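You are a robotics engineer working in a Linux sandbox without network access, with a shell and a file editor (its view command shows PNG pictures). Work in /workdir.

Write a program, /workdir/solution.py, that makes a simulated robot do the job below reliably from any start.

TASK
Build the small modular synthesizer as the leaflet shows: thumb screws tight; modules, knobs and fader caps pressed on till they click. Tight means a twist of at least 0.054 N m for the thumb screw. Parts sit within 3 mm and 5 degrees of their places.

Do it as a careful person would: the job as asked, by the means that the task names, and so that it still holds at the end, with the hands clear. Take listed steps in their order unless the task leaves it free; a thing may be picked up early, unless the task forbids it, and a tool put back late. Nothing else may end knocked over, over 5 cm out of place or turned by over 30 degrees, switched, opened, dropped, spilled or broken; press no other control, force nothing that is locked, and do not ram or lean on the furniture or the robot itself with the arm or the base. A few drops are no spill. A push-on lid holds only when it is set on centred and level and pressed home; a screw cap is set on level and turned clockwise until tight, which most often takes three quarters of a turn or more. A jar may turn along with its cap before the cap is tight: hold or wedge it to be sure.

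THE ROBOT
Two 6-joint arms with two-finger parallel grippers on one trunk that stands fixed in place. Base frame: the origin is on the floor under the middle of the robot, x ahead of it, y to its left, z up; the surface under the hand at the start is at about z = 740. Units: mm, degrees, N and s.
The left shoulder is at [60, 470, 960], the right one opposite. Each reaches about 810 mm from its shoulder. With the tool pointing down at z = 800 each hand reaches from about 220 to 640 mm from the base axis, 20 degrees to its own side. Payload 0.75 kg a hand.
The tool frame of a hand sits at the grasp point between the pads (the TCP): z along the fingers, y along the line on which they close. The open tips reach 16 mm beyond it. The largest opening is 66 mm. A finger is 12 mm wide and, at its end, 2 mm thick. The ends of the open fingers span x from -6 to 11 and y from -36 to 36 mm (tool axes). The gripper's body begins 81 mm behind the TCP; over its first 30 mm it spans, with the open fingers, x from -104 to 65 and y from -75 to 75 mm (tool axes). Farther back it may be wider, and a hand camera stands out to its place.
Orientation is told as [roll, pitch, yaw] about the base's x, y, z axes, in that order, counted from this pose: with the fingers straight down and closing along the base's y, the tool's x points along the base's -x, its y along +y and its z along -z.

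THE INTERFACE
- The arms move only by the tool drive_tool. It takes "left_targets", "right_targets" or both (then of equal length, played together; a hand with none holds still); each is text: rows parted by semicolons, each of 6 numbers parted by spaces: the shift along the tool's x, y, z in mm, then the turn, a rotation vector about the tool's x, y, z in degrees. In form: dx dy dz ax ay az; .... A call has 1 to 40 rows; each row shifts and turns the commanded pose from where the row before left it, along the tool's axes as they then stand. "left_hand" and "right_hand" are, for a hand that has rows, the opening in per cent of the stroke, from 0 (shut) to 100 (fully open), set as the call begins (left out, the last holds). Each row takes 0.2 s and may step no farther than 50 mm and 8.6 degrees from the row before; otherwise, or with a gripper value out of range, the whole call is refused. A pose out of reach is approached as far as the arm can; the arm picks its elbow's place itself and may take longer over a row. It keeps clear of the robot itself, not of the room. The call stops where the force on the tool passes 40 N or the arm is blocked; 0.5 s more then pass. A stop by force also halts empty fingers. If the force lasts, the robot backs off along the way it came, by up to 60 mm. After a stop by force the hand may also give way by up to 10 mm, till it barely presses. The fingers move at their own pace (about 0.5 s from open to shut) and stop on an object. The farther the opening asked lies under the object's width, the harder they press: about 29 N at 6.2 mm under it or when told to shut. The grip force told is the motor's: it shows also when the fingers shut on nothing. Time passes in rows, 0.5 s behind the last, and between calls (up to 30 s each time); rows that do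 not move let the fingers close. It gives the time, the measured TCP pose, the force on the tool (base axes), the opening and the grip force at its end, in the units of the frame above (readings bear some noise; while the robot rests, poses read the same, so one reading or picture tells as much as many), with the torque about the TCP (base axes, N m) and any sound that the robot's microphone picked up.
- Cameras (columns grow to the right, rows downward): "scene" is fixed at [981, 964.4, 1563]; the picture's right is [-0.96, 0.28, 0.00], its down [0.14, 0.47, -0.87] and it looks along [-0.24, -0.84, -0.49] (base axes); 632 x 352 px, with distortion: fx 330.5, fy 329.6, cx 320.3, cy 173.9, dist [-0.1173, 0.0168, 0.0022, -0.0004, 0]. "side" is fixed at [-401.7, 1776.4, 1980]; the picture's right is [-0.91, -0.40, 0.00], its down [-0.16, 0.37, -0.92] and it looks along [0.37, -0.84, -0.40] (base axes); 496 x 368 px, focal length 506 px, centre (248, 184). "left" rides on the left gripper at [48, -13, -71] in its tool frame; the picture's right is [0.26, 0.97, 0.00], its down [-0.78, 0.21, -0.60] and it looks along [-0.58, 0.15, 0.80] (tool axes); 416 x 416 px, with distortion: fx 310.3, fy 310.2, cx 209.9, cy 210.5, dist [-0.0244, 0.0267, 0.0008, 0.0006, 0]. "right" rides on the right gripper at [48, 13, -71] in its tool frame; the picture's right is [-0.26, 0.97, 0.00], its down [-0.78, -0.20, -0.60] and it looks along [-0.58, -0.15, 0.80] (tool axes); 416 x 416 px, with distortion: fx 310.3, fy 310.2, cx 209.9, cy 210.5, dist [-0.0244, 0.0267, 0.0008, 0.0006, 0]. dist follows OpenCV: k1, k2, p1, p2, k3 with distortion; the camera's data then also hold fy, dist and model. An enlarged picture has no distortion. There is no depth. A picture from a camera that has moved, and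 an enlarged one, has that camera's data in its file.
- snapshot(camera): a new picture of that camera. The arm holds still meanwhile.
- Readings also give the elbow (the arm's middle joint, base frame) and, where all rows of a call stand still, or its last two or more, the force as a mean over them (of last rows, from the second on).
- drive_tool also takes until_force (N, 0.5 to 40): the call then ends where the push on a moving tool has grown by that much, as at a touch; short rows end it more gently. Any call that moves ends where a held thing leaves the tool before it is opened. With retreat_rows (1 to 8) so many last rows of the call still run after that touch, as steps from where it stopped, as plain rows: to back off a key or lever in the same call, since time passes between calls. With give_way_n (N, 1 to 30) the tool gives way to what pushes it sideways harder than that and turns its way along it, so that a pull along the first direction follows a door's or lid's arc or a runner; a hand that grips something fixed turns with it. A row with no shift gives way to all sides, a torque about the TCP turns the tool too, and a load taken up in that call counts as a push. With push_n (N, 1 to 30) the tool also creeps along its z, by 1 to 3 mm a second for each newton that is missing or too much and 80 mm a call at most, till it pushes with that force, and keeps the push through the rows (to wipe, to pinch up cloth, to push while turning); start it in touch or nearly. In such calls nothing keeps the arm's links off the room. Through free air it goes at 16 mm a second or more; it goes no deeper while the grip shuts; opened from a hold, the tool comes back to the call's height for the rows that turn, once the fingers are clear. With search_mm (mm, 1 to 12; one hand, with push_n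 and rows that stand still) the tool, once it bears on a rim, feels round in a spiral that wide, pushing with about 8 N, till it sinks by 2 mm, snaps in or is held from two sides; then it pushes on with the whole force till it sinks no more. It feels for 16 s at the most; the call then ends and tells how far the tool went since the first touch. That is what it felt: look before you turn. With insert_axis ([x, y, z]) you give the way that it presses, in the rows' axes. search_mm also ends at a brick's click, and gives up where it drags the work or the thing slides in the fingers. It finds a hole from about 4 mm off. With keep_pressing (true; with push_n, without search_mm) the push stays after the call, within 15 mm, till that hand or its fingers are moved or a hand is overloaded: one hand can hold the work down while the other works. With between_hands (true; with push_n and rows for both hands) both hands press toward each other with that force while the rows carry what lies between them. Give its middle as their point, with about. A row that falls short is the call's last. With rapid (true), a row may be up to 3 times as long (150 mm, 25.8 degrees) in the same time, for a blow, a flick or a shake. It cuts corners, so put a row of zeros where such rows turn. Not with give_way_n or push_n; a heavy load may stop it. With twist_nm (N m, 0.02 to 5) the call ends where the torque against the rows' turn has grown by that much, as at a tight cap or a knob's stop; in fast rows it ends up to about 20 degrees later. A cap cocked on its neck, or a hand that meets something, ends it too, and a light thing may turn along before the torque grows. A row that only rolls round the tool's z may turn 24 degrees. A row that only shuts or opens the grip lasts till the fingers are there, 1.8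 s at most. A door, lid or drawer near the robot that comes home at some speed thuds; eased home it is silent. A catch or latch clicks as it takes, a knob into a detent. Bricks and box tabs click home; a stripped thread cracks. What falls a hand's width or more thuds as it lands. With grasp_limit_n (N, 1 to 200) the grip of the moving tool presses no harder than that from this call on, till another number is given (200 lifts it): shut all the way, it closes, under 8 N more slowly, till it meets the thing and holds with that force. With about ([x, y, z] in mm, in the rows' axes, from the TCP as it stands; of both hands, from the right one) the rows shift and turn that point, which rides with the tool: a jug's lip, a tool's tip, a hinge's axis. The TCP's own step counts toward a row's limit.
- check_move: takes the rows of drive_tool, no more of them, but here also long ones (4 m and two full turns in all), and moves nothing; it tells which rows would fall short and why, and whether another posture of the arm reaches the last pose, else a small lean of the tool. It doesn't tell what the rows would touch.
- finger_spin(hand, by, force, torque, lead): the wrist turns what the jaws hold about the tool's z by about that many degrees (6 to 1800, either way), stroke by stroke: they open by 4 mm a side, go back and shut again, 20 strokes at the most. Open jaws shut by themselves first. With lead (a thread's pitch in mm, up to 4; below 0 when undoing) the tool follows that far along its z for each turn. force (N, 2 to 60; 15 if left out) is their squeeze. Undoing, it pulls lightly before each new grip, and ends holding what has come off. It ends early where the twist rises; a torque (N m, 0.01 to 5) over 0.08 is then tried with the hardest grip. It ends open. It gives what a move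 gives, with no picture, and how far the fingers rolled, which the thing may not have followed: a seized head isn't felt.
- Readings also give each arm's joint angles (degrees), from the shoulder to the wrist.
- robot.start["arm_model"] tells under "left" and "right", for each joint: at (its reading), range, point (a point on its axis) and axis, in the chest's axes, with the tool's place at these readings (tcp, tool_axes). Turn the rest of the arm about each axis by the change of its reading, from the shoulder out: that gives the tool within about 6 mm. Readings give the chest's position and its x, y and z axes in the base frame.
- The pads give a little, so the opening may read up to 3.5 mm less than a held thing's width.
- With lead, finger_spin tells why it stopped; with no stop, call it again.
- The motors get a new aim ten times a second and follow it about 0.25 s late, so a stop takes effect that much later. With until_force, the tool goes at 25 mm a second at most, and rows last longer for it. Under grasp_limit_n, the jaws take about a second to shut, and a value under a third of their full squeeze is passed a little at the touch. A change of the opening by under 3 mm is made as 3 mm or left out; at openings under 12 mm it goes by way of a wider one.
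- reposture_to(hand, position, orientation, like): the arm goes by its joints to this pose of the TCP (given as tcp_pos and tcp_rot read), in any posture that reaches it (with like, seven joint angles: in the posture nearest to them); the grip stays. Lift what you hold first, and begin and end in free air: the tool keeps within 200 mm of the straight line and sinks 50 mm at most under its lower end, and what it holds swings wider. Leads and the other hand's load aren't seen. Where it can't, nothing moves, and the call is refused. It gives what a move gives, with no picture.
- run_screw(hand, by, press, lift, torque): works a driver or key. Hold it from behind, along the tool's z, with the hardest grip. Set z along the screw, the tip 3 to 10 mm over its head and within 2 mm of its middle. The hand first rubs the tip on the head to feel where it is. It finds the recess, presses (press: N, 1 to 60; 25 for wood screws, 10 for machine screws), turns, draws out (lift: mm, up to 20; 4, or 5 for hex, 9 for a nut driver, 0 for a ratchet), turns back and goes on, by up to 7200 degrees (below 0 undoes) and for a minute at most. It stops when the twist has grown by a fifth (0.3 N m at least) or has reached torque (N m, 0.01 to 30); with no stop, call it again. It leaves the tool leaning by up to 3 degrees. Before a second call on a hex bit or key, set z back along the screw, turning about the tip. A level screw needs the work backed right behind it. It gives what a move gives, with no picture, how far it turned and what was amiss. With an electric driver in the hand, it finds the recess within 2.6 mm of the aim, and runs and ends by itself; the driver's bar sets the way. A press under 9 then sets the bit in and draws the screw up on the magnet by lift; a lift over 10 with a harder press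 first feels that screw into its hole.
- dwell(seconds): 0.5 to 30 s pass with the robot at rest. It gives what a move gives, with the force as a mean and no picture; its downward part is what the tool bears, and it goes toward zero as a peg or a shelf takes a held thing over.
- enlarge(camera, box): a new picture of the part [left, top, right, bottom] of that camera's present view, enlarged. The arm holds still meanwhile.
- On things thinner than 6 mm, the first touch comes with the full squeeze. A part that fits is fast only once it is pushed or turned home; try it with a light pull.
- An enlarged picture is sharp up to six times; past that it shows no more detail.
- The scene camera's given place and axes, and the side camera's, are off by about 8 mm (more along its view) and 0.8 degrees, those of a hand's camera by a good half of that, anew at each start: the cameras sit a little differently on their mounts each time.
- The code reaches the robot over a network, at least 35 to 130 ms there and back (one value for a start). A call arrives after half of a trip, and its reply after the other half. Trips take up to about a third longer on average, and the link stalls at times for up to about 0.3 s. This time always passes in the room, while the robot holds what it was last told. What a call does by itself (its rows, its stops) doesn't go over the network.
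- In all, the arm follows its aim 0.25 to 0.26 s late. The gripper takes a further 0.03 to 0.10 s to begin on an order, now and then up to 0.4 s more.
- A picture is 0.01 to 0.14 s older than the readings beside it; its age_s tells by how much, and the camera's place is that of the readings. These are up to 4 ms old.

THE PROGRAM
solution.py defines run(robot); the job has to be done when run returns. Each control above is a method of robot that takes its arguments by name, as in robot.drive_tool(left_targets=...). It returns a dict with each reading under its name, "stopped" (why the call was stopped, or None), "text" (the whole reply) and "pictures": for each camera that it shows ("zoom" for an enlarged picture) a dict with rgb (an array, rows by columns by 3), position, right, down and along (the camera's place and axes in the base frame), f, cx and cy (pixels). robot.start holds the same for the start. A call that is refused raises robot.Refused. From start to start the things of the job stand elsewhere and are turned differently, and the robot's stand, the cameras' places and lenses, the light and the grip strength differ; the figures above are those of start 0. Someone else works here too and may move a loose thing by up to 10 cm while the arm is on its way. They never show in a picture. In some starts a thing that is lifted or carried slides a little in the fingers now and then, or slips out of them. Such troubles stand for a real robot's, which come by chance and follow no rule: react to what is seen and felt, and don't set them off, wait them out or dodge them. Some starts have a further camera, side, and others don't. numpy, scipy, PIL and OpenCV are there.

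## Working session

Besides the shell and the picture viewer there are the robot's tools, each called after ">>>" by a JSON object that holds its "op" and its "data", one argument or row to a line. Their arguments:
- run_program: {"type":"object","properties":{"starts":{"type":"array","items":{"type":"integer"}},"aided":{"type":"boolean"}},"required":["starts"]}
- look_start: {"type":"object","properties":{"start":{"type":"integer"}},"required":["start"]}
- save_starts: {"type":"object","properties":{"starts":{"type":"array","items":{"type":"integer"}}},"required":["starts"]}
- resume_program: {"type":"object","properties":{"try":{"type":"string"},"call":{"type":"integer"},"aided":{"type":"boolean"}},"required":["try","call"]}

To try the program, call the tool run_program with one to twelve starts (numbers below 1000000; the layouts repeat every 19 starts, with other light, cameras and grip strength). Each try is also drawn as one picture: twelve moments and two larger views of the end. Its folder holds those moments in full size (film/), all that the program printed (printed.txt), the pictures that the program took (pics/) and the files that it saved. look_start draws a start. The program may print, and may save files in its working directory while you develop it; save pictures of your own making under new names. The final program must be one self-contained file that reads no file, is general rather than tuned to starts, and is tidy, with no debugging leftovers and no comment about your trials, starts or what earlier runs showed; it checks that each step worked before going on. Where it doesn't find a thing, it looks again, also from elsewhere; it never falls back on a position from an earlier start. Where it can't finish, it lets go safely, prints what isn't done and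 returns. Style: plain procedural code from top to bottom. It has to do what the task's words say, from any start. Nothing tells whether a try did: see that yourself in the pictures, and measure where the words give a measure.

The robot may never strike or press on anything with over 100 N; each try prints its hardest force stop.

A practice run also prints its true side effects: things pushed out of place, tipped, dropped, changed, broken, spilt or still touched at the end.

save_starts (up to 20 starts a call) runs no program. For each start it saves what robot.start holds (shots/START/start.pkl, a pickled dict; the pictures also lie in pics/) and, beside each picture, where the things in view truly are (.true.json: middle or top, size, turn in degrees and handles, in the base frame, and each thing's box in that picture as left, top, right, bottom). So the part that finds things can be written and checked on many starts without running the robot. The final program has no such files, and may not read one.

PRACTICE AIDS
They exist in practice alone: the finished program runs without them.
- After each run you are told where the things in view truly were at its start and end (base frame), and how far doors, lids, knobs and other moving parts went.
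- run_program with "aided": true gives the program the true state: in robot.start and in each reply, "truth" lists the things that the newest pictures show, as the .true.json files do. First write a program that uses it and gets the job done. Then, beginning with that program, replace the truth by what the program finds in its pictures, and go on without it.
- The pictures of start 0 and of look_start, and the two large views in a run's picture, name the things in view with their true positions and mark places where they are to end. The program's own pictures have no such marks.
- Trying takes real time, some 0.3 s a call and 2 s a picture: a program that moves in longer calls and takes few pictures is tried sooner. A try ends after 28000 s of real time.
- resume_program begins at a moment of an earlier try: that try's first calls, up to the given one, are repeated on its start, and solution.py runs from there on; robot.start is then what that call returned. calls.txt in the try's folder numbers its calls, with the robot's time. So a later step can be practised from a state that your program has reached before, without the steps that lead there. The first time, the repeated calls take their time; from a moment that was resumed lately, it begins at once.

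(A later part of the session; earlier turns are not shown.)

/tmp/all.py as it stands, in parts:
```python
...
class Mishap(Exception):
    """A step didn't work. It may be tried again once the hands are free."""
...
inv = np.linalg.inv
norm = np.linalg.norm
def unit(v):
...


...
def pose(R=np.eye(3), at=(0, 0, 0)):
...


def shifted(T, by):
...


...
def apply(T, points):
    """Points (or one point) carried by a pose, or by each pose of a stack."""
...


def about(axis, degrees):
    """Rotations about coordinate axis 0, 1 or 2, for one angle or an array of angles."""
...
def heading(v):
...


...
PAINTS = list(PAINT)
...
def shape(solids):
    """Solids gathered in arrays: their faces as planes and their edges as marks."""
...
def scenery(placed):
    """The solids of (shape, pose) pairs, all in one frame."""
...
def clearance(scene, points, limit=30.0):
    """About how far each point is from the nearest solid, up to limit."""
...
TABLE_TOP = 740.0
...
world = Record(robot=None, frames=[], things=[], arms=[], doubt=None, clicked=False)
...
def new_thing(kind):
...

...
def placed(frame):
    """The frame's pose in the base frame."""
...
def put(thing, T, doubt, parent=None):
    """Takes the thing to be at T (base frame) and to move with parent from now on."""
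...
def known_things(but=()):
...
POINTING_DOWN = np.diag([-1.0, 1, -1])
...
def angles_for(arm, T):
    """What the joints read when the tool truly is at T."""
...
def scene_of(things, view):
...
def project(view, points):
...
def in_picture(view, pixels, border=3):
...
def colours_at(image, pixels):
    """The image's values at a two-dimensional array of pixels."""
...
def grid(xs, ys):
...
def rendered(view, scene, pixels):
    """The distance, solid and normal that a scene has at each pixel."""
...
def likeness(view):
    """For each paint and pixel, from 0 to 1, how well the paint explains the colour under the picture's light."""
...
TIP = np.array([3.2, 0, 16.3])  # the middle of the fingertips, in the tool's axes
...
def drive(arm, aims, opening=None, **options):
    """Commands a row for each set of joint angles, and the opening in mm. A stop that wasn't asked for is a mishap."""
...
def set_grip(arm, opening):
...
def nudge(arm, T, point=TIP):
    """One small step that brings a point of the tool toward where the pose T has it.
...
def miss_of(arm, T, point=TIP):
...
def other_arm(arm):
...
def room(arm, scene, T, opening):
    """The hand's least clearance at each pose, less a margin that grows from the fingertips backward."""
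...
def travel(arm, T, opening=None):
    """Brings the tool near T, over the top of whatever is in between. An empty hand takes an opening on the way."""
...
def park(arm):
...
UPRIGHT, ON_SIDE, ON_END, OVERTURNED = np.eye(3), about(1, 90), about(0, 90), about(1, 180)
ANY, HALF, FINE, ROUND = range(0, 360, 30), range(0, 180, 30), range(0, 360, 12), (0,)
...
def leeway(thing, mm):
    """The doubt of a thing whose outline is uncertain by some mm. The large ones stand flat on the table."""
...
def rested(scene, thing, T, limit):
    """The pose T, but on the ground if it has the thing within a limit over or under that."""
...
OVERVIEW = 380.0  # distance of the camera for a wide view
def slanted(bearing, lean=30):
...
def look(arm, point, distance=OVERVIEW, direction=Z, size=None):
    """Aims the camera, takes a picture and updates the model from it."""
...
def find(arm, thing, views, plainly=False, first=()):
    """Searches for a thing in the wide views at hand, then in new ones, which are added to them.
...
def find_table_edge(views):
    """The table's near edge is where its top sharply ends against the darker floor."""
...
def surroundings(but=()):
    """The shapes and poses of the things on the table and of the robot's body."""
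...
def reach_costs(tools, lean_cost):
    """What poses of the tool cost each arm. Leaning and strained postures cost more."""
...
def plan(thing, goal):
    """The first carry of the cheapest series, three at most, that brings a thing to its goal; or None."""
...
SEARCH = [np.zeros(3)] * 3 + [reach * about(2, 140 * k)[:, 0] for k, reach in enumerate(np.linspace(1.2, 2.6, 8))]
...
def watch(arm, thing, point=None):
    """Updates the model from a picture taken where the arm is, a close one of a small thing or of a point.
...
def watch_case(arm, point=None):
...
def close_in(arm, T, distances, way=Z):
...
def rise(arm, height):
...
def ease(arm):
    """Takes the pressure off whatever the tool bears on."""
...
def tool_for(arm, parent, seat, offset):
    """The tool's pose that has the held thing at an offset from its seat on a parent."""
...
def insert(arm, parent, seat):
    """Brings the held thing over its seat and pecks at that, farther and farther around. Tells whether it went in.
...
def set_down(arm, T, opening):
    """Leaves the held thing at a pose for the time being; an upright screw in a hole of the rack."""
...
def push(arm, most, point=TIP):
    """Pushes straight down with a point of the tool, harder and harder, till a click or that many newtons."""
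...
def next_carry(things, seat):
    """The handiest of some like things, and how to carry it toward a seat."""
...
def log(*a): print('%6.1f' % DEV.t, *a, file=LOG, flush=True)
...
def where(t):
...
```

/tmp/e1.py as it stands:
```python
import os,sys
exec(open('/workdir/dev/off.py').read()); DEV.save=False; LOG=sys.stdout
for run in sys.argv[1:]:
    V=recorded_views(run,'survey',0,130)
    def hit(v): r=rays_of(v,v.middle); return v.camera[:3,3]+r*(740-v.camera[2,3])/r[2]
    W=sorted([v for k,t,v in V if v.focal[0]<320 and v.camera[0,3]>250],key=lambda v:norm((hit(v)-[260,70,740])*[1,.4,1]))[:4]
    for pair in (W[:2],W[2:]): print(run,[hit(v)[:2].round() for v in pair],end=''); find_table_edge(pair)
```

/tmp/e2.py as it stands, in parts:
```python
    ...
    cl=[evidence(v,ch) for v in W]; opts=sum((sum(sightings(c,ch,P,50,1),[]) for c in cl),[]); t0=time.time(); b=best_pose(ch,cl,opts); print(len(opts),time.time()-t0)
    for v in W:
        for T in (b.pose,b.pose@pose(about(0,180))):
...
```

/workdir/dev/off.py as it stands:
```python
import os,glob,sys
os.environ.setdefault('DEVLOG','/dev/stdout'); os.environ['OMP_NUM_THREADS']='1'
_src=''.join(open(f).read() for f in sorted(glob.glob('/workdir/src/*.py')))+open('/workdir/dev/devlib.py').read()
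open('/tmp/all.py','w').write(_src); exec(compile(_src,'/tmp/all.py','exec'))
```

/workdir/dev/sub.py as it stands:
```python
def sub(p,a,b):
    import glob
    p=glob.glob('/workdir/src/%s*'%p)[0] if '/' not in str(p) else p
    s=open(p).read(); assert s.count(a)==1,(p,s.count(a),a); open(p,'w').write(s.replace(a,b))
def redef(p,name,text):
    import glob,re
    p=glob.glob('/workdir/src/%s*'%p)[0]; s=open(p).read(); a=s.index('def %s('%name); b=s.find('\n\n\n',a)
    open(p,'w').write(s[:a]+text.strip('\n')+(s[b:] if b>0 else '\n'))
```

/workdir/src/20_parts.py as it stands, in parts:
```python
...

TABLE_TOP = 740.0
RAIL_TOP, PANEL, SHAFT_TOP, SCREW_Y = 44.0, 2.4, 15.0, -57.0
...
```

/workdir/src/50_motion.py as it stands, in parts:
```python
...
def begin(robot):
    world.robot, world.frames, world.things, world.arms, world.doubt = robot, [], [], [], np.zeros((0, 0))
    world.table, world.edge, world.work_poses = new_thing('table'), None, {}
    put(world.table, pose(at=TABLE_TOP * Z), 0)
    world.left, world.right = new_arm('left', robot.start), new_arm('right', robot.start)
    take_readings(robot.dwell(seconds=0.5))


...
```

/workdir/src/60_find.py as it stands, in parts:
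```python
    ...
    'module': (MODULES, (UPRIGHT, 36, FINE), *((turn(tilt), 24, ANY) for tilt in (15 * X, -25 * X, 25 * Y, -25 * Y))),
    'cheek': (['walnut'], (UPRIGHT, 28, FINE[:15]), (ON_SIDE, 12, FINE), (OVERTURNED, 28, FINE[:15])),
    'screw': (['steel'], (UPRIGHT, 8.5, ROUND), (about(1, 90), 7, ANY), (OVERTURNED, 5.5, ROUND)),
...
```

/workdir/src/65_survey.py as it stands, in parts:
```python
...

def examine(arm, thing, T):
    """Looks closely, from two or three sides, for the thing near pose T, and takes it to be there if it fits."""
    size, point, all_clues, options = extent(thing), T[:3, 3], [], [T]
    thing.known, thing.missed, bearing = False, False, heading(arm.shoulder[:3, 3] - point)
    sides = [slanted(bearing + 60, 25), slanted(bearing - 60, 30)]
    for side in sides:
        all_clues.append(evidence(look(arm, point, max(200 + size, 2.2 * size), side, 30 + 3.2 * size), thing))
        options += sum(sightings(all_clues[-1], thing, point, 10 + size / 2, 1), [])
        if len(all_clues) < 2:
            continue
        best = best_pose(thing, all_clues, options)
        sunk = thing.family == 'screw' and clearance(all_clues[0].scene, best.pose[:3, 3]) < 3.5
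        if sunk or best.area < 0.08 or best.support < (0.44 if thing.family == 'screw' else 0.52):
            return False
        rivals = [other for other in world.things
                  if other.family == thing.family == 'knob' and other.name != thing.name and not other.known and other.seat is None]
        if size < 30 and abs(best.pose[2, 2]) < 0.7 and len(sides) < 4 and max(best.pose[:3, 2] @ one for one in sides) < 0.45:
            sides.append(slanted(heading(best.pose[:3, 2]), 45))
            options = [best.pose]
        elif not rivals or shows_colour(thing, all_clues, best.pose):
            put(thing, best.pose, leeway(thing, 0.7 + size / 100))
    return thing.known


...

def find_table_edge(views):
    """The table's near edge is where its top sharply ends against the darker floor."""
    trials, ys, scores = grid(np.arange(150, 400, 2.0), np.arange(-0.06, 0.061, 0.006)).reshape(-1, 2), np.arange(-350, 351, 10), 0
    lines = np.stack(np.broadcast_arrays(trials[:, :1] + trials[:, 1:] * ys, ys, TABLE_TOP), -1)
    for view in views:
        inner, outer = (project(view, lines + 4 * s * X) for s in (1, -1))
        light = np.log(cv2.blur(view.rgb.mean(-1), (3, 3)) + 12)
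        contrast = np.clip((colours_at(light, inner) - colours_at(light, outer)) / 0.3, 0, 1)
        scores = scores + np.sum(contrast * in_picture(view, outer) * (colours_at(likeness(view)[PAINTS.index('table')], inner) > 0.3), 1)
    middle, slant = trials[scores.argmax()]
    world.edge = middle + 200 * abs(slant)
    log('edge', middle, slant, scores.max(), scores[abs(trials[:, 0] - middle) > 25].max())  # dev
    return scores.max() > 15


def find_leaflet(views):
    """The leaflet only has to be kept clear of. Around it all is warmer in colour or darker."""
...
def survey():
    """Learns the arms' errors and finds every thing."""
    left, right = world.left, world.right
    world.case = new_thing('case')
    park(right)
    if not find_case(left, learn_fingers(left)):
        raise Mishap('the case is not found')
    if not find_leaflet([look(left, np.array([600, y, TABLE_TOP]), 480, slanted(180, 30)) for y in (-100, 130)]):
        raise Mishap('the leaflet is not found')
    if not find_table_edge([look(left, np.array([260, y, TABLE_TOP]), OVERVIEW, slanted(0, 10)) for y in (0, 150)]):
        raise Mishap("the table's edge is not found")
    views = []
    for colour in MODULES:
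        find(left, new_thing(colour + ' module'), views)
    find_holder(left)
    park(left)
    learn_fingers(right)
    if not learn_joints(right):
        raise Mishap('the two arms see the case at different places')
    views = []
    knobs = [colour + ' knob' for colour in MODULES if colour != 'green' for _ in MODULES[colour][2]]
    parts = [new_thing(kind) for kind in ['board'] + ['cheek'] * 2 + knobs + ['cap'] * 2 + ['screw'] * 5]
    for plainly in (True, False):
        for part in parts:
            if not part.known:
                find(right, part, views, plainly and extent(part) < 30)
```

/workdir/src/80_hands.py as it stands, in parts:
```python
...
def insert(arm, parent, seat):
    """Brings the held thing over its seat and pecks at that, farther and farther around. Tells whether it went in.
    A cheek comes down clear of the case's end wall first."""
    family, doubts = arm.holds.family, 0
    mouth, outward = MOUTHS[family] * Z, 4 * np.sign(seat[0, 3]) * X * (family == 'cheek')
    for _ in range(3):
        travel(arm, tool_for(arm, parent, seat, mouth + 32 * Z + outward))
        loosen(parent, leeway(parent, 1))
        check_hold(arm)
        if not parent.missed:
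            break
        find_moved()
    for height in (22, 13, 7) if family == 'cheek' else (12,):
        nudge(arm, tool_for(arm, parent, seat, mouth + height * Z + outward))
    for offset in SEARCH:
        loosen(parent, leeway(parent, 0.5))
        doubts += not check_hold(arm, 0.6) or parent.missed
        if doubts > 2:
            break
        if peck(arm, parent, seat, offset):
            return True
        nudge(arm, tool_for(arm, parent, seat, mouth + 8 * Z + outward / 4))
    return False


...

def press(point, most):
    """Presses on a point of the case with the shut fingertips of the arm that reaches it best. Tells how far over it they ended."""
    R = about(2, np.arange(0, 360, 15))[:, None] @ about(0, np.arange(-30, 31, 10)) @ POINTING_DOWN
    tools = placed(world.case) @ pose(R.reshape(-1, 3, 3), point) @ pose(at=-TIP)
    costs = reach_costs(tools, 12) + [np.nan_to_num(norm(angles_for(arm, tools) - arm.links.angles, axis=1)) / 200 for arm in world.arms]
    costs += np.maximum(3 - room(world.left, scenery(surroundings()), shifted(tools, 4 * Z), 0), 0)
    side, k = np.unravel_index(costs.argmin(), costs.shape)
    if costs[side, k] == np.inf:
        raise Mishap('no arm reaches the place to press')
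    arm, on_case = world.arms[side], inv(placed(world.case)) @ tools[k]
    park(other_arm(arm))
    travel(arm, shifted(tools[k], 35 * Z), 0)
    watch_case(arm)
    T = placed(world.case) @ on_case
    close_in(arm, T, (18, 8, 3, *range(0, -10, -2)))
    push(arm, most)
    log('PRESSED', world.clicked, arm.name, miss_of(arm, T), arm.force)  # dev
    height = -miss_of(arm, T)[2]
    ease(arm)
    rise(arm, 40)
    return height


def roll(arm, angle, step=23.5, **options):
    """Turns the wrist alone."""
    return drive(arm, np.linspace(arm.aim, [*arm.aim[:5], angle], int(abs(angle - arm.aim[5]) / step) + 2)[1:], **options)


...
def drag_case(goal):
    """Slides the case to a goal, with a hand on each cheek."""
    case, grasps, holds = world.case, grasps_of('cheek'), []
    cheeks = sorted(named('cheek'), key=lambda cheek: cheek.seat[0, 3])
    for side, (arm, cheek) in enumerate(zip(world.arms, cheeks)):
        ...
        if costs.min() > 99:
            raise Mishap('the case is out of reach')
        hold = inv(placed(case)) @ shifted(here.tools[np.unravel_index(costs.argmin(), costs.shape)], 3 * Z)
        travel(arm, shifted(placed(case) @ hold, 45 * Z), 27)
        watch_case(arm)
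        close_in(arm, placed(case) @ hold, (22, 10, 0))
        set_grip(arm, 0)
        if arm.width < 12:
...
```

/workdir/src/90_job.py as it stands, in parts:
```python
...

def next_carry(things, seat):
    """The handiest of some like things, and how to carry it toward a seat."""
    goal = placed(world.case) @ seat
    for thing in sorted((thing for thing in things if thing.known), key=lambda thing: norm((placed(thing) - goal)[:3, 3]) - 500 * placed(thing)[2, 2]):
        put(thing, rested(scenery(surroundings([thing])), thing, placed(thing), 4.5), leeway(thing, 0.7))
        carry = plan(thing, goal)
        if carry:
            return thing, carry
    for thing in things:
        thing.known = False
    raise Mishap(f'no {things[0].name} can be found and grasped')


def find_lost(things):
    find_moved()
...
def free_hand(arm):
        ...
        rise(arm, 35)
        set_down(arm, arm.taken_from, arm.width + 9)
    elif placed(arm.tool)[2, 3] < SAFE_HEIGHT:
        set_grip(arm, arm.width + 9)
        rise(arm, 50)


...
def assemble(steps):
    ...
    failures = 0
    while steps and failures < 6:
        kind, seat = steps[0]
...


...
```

View /tmp/a.png

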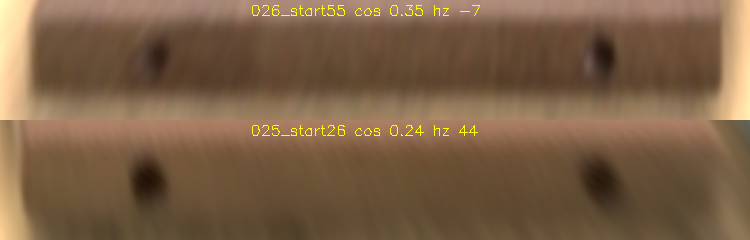

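```bash
cd /workdir && python3 - <<'E'
exec(open('dev/sub.py').read())
sub('20',"TABLE_TOP = 740.0","TABLE_TOP, NEAREST = 740.0, 195.0  # nearer than that, the robot's own body is in the way")
sub('50',"new_thing('table'), None, {}","new_thing('table'), NEAREST, {}")
redef('65','find_table_edge','''def find_table_edge(views):
    """The table's near edge is where, with nothing on it, its top sharply ends against the darker floor."""
    trials, ys, scores = grid(np.arange(130, 400, 2.0), np.arange(-0.06, 0.061, 0.006)).reshape(-1, 2), np.arange(-350, 351, 10), 0
    lines = np.stack(np.broadcast_arrays(trials[:, :1] + trials[:, 1:] * ys, ys, TABLE_TOP), -1)
    for view in views:
        scene, light = scene_of(known_things(), view), np.log(cv2.blur(view.rgb.mean(-1), (3, 3)) + 12)
        first = rendered(view, scene, grid(np.arange(0, view.size[0], 4), np.arange(0, view.size[1], 4)))[1]
        bare = cv2.resize(cv2.erode(np.float32(scene['paint'][first] == PAINTS.index('table')), np.ones((5, 5))), tuple(view.size))
        inner, outer = (project(view, lines + 4 * s * X) for s in (1, -1))
        contrast = np.clip((colours_at(light, inner) - colours_at(light, outer)) / 0.2 - 0.5, 0, 1) * in_picture(view, outer)
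        scores = scores + np.sum(contrast * (colours_at(bare * likeness(view)[PAINTS.index('table')], inner) > 0.3), 1)
    middle, slant = trials[scores.argmax()]
    world.edge = max(middle + 200 * abs(slant), NEAREST)
    log('edge', middle, round(slant, 3), scores.max(), scores[abs(trials[:, 0] - middle) > 25].max())  # dev
    return scores.max() > 15
''')
sub('65',"""    if not find_table_edge([look(left, np.array([260, y, TABLE_TOP]), OVERVIEW, slanted(0, 10)) for y in (0, 150)]):
        raise Mishap("the table's edge is not found")
""","")
sub('65',"""    views = []
    knobs = [""","""    views = []
    if not find(right, new_thing('board'), views):
        raise Mishap('the board is not found')
    if not find_table_edge([look(right, np.array([260, y, TABLE_TOP]), OVERVIEW, slanted(0, 10)) for y in (-150, 0)]):
        raise Mishap("the table's edge is not found")
    knobs = [""")
sub('65',"['board'] + ['cheek'] * 2","['cheek'] * 2")
sub('65',"def examine(",'''def shows_holes(all_clues, T):
    """Above or below 0 as the views show dowel holes, or none, in the underside of a cheek at T."""
    score, patch = 0, np.insert(grid(np.arange(-3.5, 4), np.arange(-4, 5)).reshape(-1, 2), 2, -23, 1)
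    for view in (clues.view for clues in all_clues):
        if -T[:3, 2] @ unit(view.camera[:3, 3] - apply(T, -23 * Z)) > 0.2:
            pixels = project(view, apply(T, np.array([patch + y * Y for y in (-45, 45, -25, 0, 25)])))
            light = np.log(colours_at(view.rgb, pixels).mean(-1) + 12).min(1)
            score += np.clip(np.median(light[2:]) - light[:2].max(), 0, 0.3) - 0.15
    log('holes', heading(T[:3, 2]).round(), round(score, 2))  # dev
    return score


def examine(''')
sub('65',"""        if size < 30 and abs(best.pose[2, 2]) < 0.7 and""","""        if abs(best.pose[2, 2]) < 0.7 and""")
sub('65',"""        elif not rivals or shows_colour""","""        elif thing.family == 'cheek':
            put(thing, max(best.pose @ pose(about(0, (0, 180))), key=lambda T: shows_holes(all_clues, T)), leeway(thing, 1.5))
        elif not rivals or shows_colour""")
sub('60',"(ON_SIDE, 12, FINE), (OVERTURNED, 28, FINE[:15])),","(ON_SIDE, 12, FINE[:15]), (ON_END, 70, FINE[:15])),")
sub('80',"4 * np.sign(seat[0, 3])","7 * np.sign(seat[0, 3])")
sub('80',"""    for height in (22, 13, 7) if family == 'cheek' else (12,):
        nudge(arm, tool_for(arm, parent, seat, mouth + height * Z + outward))
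    for offset in SEARCH:
""","""    for offset in SEARCH:
        for height, share in ((22, 1), (13, 1), (7, 0.5)) if family == 'cheek' else ((11, 0),):
            nudge(arm, tool_for(arm, parent, seat, mouth + height * Z + share * outward))
""")
sub('80',"""        nudge(arm, tool_for(arm, parent, seat, mouth + 8 * Z + outward / 4))
""","""        nudge(arm, shifted(placed(arm.tool), 7 * Z))
""")
sub('80',"def roll(",'''def drag_clear(thing):
    """Draws a thing that lies too close to others into the open, with the fingertips pressing on its top."""
    T, scene = placed(thing), scenery(surroundings([thing]))
    points = apply(T, thing.shape['marks'][:, :3])
    upper = points[points[:, 2] > points[:, 2].min() + 3]
    ways = about(2, np.arange(0, 360, 15))[:, :, 0]
    way = max(ways, key=lambda way: sum(np.sqrt(clearance(scene, upper + far * way, 12).clip(0)).sum() for far in (5, 10, 18, 28)))
    top, turned = np.array([*T[:2, 3], points[:, 2].max()]), heading(T[:3, 2] if abs(T[2, 2]) < 0.7 else T[:3, 1])
    R = about(2, (turned, turned + 180))[:, None] @ about(1, (-20, 0, 20)) @ POINTING_DOWN
    tools = pose(R.reshape(-1, 3, 3), top) @ pose(at=-TIP)
    arm, tool = handiest(tools, reach_costs(tools, 6) + np.maximum(3 - room(world.left, scene, shifted(tools, 4 * Z), 8), 0))
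    travel(arm, shifted(tool, 40 * Z), 25)
    watch(arm, thing)
    set_grip(arm, 8)
    close_in(arm, shifted(tool, (placed(thing) - T)[:3, 3]), (22, 10, 4, 4, *range(2, -6, -2)))
    push(arm, 11)
    log('DRAG', where(thing), way, miss_of(arm, tool), arm.force)  # dev
    step = angles_for(arm, shifted(placed(arm.tool), 20 * way)) - angles_for(arm, placed(arm.tool))
    thing.known = False
    drive(arm, np.linspace(arm.aim, arm.aim + np.nan_to_num(step), 9)[1:])
    ease(arm)
    rise(arm, 45)


def roll(''')
sub('80',"def press(",'''def handiest(tools, costs):
    """The arm and the one of some poses of the tool that cost least. The other arm makes way."""
    side, k = np.unravel_index(costs.argmin(), costs.shape)
    if costs[side, k] == np.inf:
        raise Mishap('no arm reaches the place')
    park(world.arms[1 - side])
    return world.arms[side], tools[k]


def press(''')
sub('80',"""    side, k = np.unravel_index(costs.argmin(), costs.shape)
    if costs[side, k] == np.inf:
        raise Mishap('no arm reaches the place to press')
    arm, on_case = world.arms[side], inv(placed(world.case)) @ tools[k]
    park(other_arm(arm))
    travel(arm, shifted(tools[k], 35 * Z), 0)
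    watch_case(arm)
    T = placed(world.case) @ on_case
""","""    arm, T = handiest(tools, costs)
    T = hover(arm, T, 0)
""")
sub('80',"""    side, k = np.unravel_index(costs.argmin(), costs.shape)
    if costs[side, k] == np.inf:
        raise Mishap('no arm reaches the screw')
    arm, on_case, stops = world.arms[side], inv(placed(world.case)) @ tools[k], 0
    park(other_arm(arm))
    travel(arm, shifted(tools[k], 35 * Z), 26)
    watch_case(arm)
    close_in(arm, placed(world.case) @ on_case, (18, 8))
""","""    (arm, T), stops = handiest(tools, costs), 0
    close_in(arm, hover(arm, T, 26), (18, 8))
""")
sub('80',"def press(",'''def hover(arm, T, opening):
    """Brings the tool over a pose at the case and looks. Gives that pose as the case is now seen to stand."""
    on_case = inv(placed(world.case)) @ T
    travel(arm, shifted(T, 38 * Z), opening)
    watch_case(arm)
    return placed(world.case) @ on_case


def press(''')
sub('80',"""        hold = inv(placed(case)) @ shifted(here.tools[np.unravel_index(costs.argmin(), costs.shape)], 3 * Z)
        travel(arm, shifted(placed(case) @ hold, 45 * Z), 27)
        watch_case(arm)
        close_in(arm, placed(case) @ hold, (22, 10, 0))
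""","""        close_in(arm, hover(arm, shifted(here.tools[np.unravel_index(costs.argmin(), costs.shape)], 3 * Z), 27), (22, 10, 0))
""")
redef('90','next_carry','''def next_carry(things, seat):
    """The handiest of some like things, and how to carry it toward a seat. If none can be grasped, one is drawn clear."""
    goal = placed(world.case) @ seat
    found = sorted((thing for thing in things if thing.known), key=lambda thing: norm((placed(thing) - goal)[:3, 3]) - 500 * placed(thing)[2, 2])
    for thing in found:
        put(thing, rested(scenery(surroundings([thing])), thing, placed(thing), 4.5), leeway(thing, 0.7))
        carry = plan(thing, goal)
        if carry:
            return thing, carry
    if not found:
        raise Mishap(f'no {things[0].name} is found')
    drag_clear(found[0])
    raise Mishap(f"the {things[0].name} couldn't be grasped where it lay")
''')
sub('90',"""        set_down(arm, arm.taken_from, arm.width + 9)
""","""        set_down(arm, arm.taken_from, arm.width + 9)
        thing.known = False
""")
sub('90',"""    while steps and failures < 6:""","""    while steps and failures < (3 if world.case.missed else 7):""")
E
python3 /tmp/e1.py 026_start55 026_start34 025_start19 025_start23 | cut -c1-140; sed -i 's/^    for v in W:$/    [shows_holes(cl,T) for T in b.pose @ pose(about(0,(0,180)))]\n    for v in W:/' /tmp/e2.py; python3 /tmp/e2.py; python3 build.py final && python3 dev/lint.py; cat dev/e2.py; cat dev/cmp.py
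```

```text
026_start55 [array([340.,  58.]), array([341.,  58.])]   0.0 edge 172.0 -0.03 41.0 8.499437
026_start55 [array([345., 190.]), array([345., 189.])]   0.0 edge 176.0 -0.012 70.0 16.559893
026_start34 [array([346.,  44.]), array([348.,  46.])]   0.0 edge 284.0 -0.006 68.0 12.774023
026_start34 [array([349., -43.]), array([349., -43.])]   0.0 edge 282.0 -0.006 70.0 22.229607
025_start19 [array([350., -42.]), array([351., -41.])]   0.0 edge 186.0 -0.018 47.0 0.07117224
025_start19 [array([374.,  59.]), array([375.,  61.])]   0.0 edge 186.0 -0.024 49.0 1.0
025_start23 [array([347.,  39.]), array([347.,  40.])]   0.0 edge 186.0 -0.024 42.0 22.241848
025_start23 [array([352., -49.]), array([353., -48.])]   0.0 edge 186.0 0.03 47.48246 19.489841
   0.0 fits cheek s0.73 a0.57 [ 558. -289.  748.] tilt 90 hz 173 hx -111 | s0.30 a0.19 [ 545. -292.  762.] tilt 1 hz -82 hx -5
4 0.5026552677154541
   0.0 holes 173.0 0
   0.0 holes -7.0 0.15
   0.0 fits cheek s0.73 a0.53 [ 595. -300.  750.] tilt 89 hz 44 hx -10 | s0.24 a0.23 [ 666. -314.  755.] tilt 104 hz 125 hx -66
5 0.6211309432983398
   0.0 holes 44.0 0.15
   0.0 holes -136.0 0
1964 lines
unused top set()
longest 147


def run(robot):
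    begin(Recorder(robot)); t0=time.process_time()
    log('survey', survey(), time.process_time()-t0)
    for arm in world.arms: log(arm.name, arm.links.offsets, step_between(arm.shoulder, arm.base.pose))
    for t in world.things: log('THING', t.known, where(t))
    park(world.right); checkpoint('survey')
import sys
exec(open('/workdir/dev/off.py').read()); exec(open('/workdir/dev/layouts.py').read())
for run in sys.argv[1:]:
    s=int(run.split('start')[1].strip('/'))%19
    from_checkpoint(f'/workdir/runs/{run}/cp_survey.pkl',None)
    case,board,holder,T=layout(s)
    A=case@inv(placed(world.case)); print(run,'layout',s,'frame',step_between(placed(world.case),case))
    used=set()
    for t in T:
        k=NAMES.get(t['name'])
        if not k or k=='case': continue
        c=[(norm((A@placed(x))[:2,3]-t['centre'][:2]),i) for i,x in enumerate(world.things) if x.name==k and x.known]
        d,i=min(c) if c else (999,-1); used.add(i)
        x=world.things[i]; tl=angle_between(placed(x)[:3,2],Z)
        if d>10 or abs(tl-t['tilt'])>6: print('  BAD',k,t['centre'],'tilt',t['tilt'],'d %.1f'%d,where(x))
    print('  unmatched',[where(x) for i,x in enumerate(world.things) if i not in used and x.name in NAMES.values() and x.name!='case'])
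```

```bash
cd /workdir && ls && cat dev/e2.py && cat dev/full.py && wc -l src/*
```

```text
build.py
dev
lsthings.py
m.py
pics
runs
shots
solution.py
src
src_025
src_026
start0
v


def run(robot):
    begin(Recorder(robot)); t0=time.process_time()
    log('survey', survey(), time.process_time()-t0)
    for arm in world.arms: log(arm.name, arm.links.offsets, step_between(arm.shoulder, arm.base.pose))
    for t in world.things: log('THING', t.known, where(t))
    park(world.right); checkpoint('survey')
_run = run
def run(robot):
    import traceback
    try: _run(Recorder(robot))
    except Exception: log('CRASH', traceback.format_exc()); raise
   18 src/00_head.py
  202 src/10_geometry.py
   80 src/20_parts.py
  133 src/30_frames.py
  246 src/40_vision.py
  157 src/50_motion.py
  129 src/55_paths.py
  130 src/60_find.py
  255 src/65_survey.py
  122 src/70_plan.py
   45 src/75_case.py
  289 src/80_hands.py
  186 src/90_job.py
 1992 total
```

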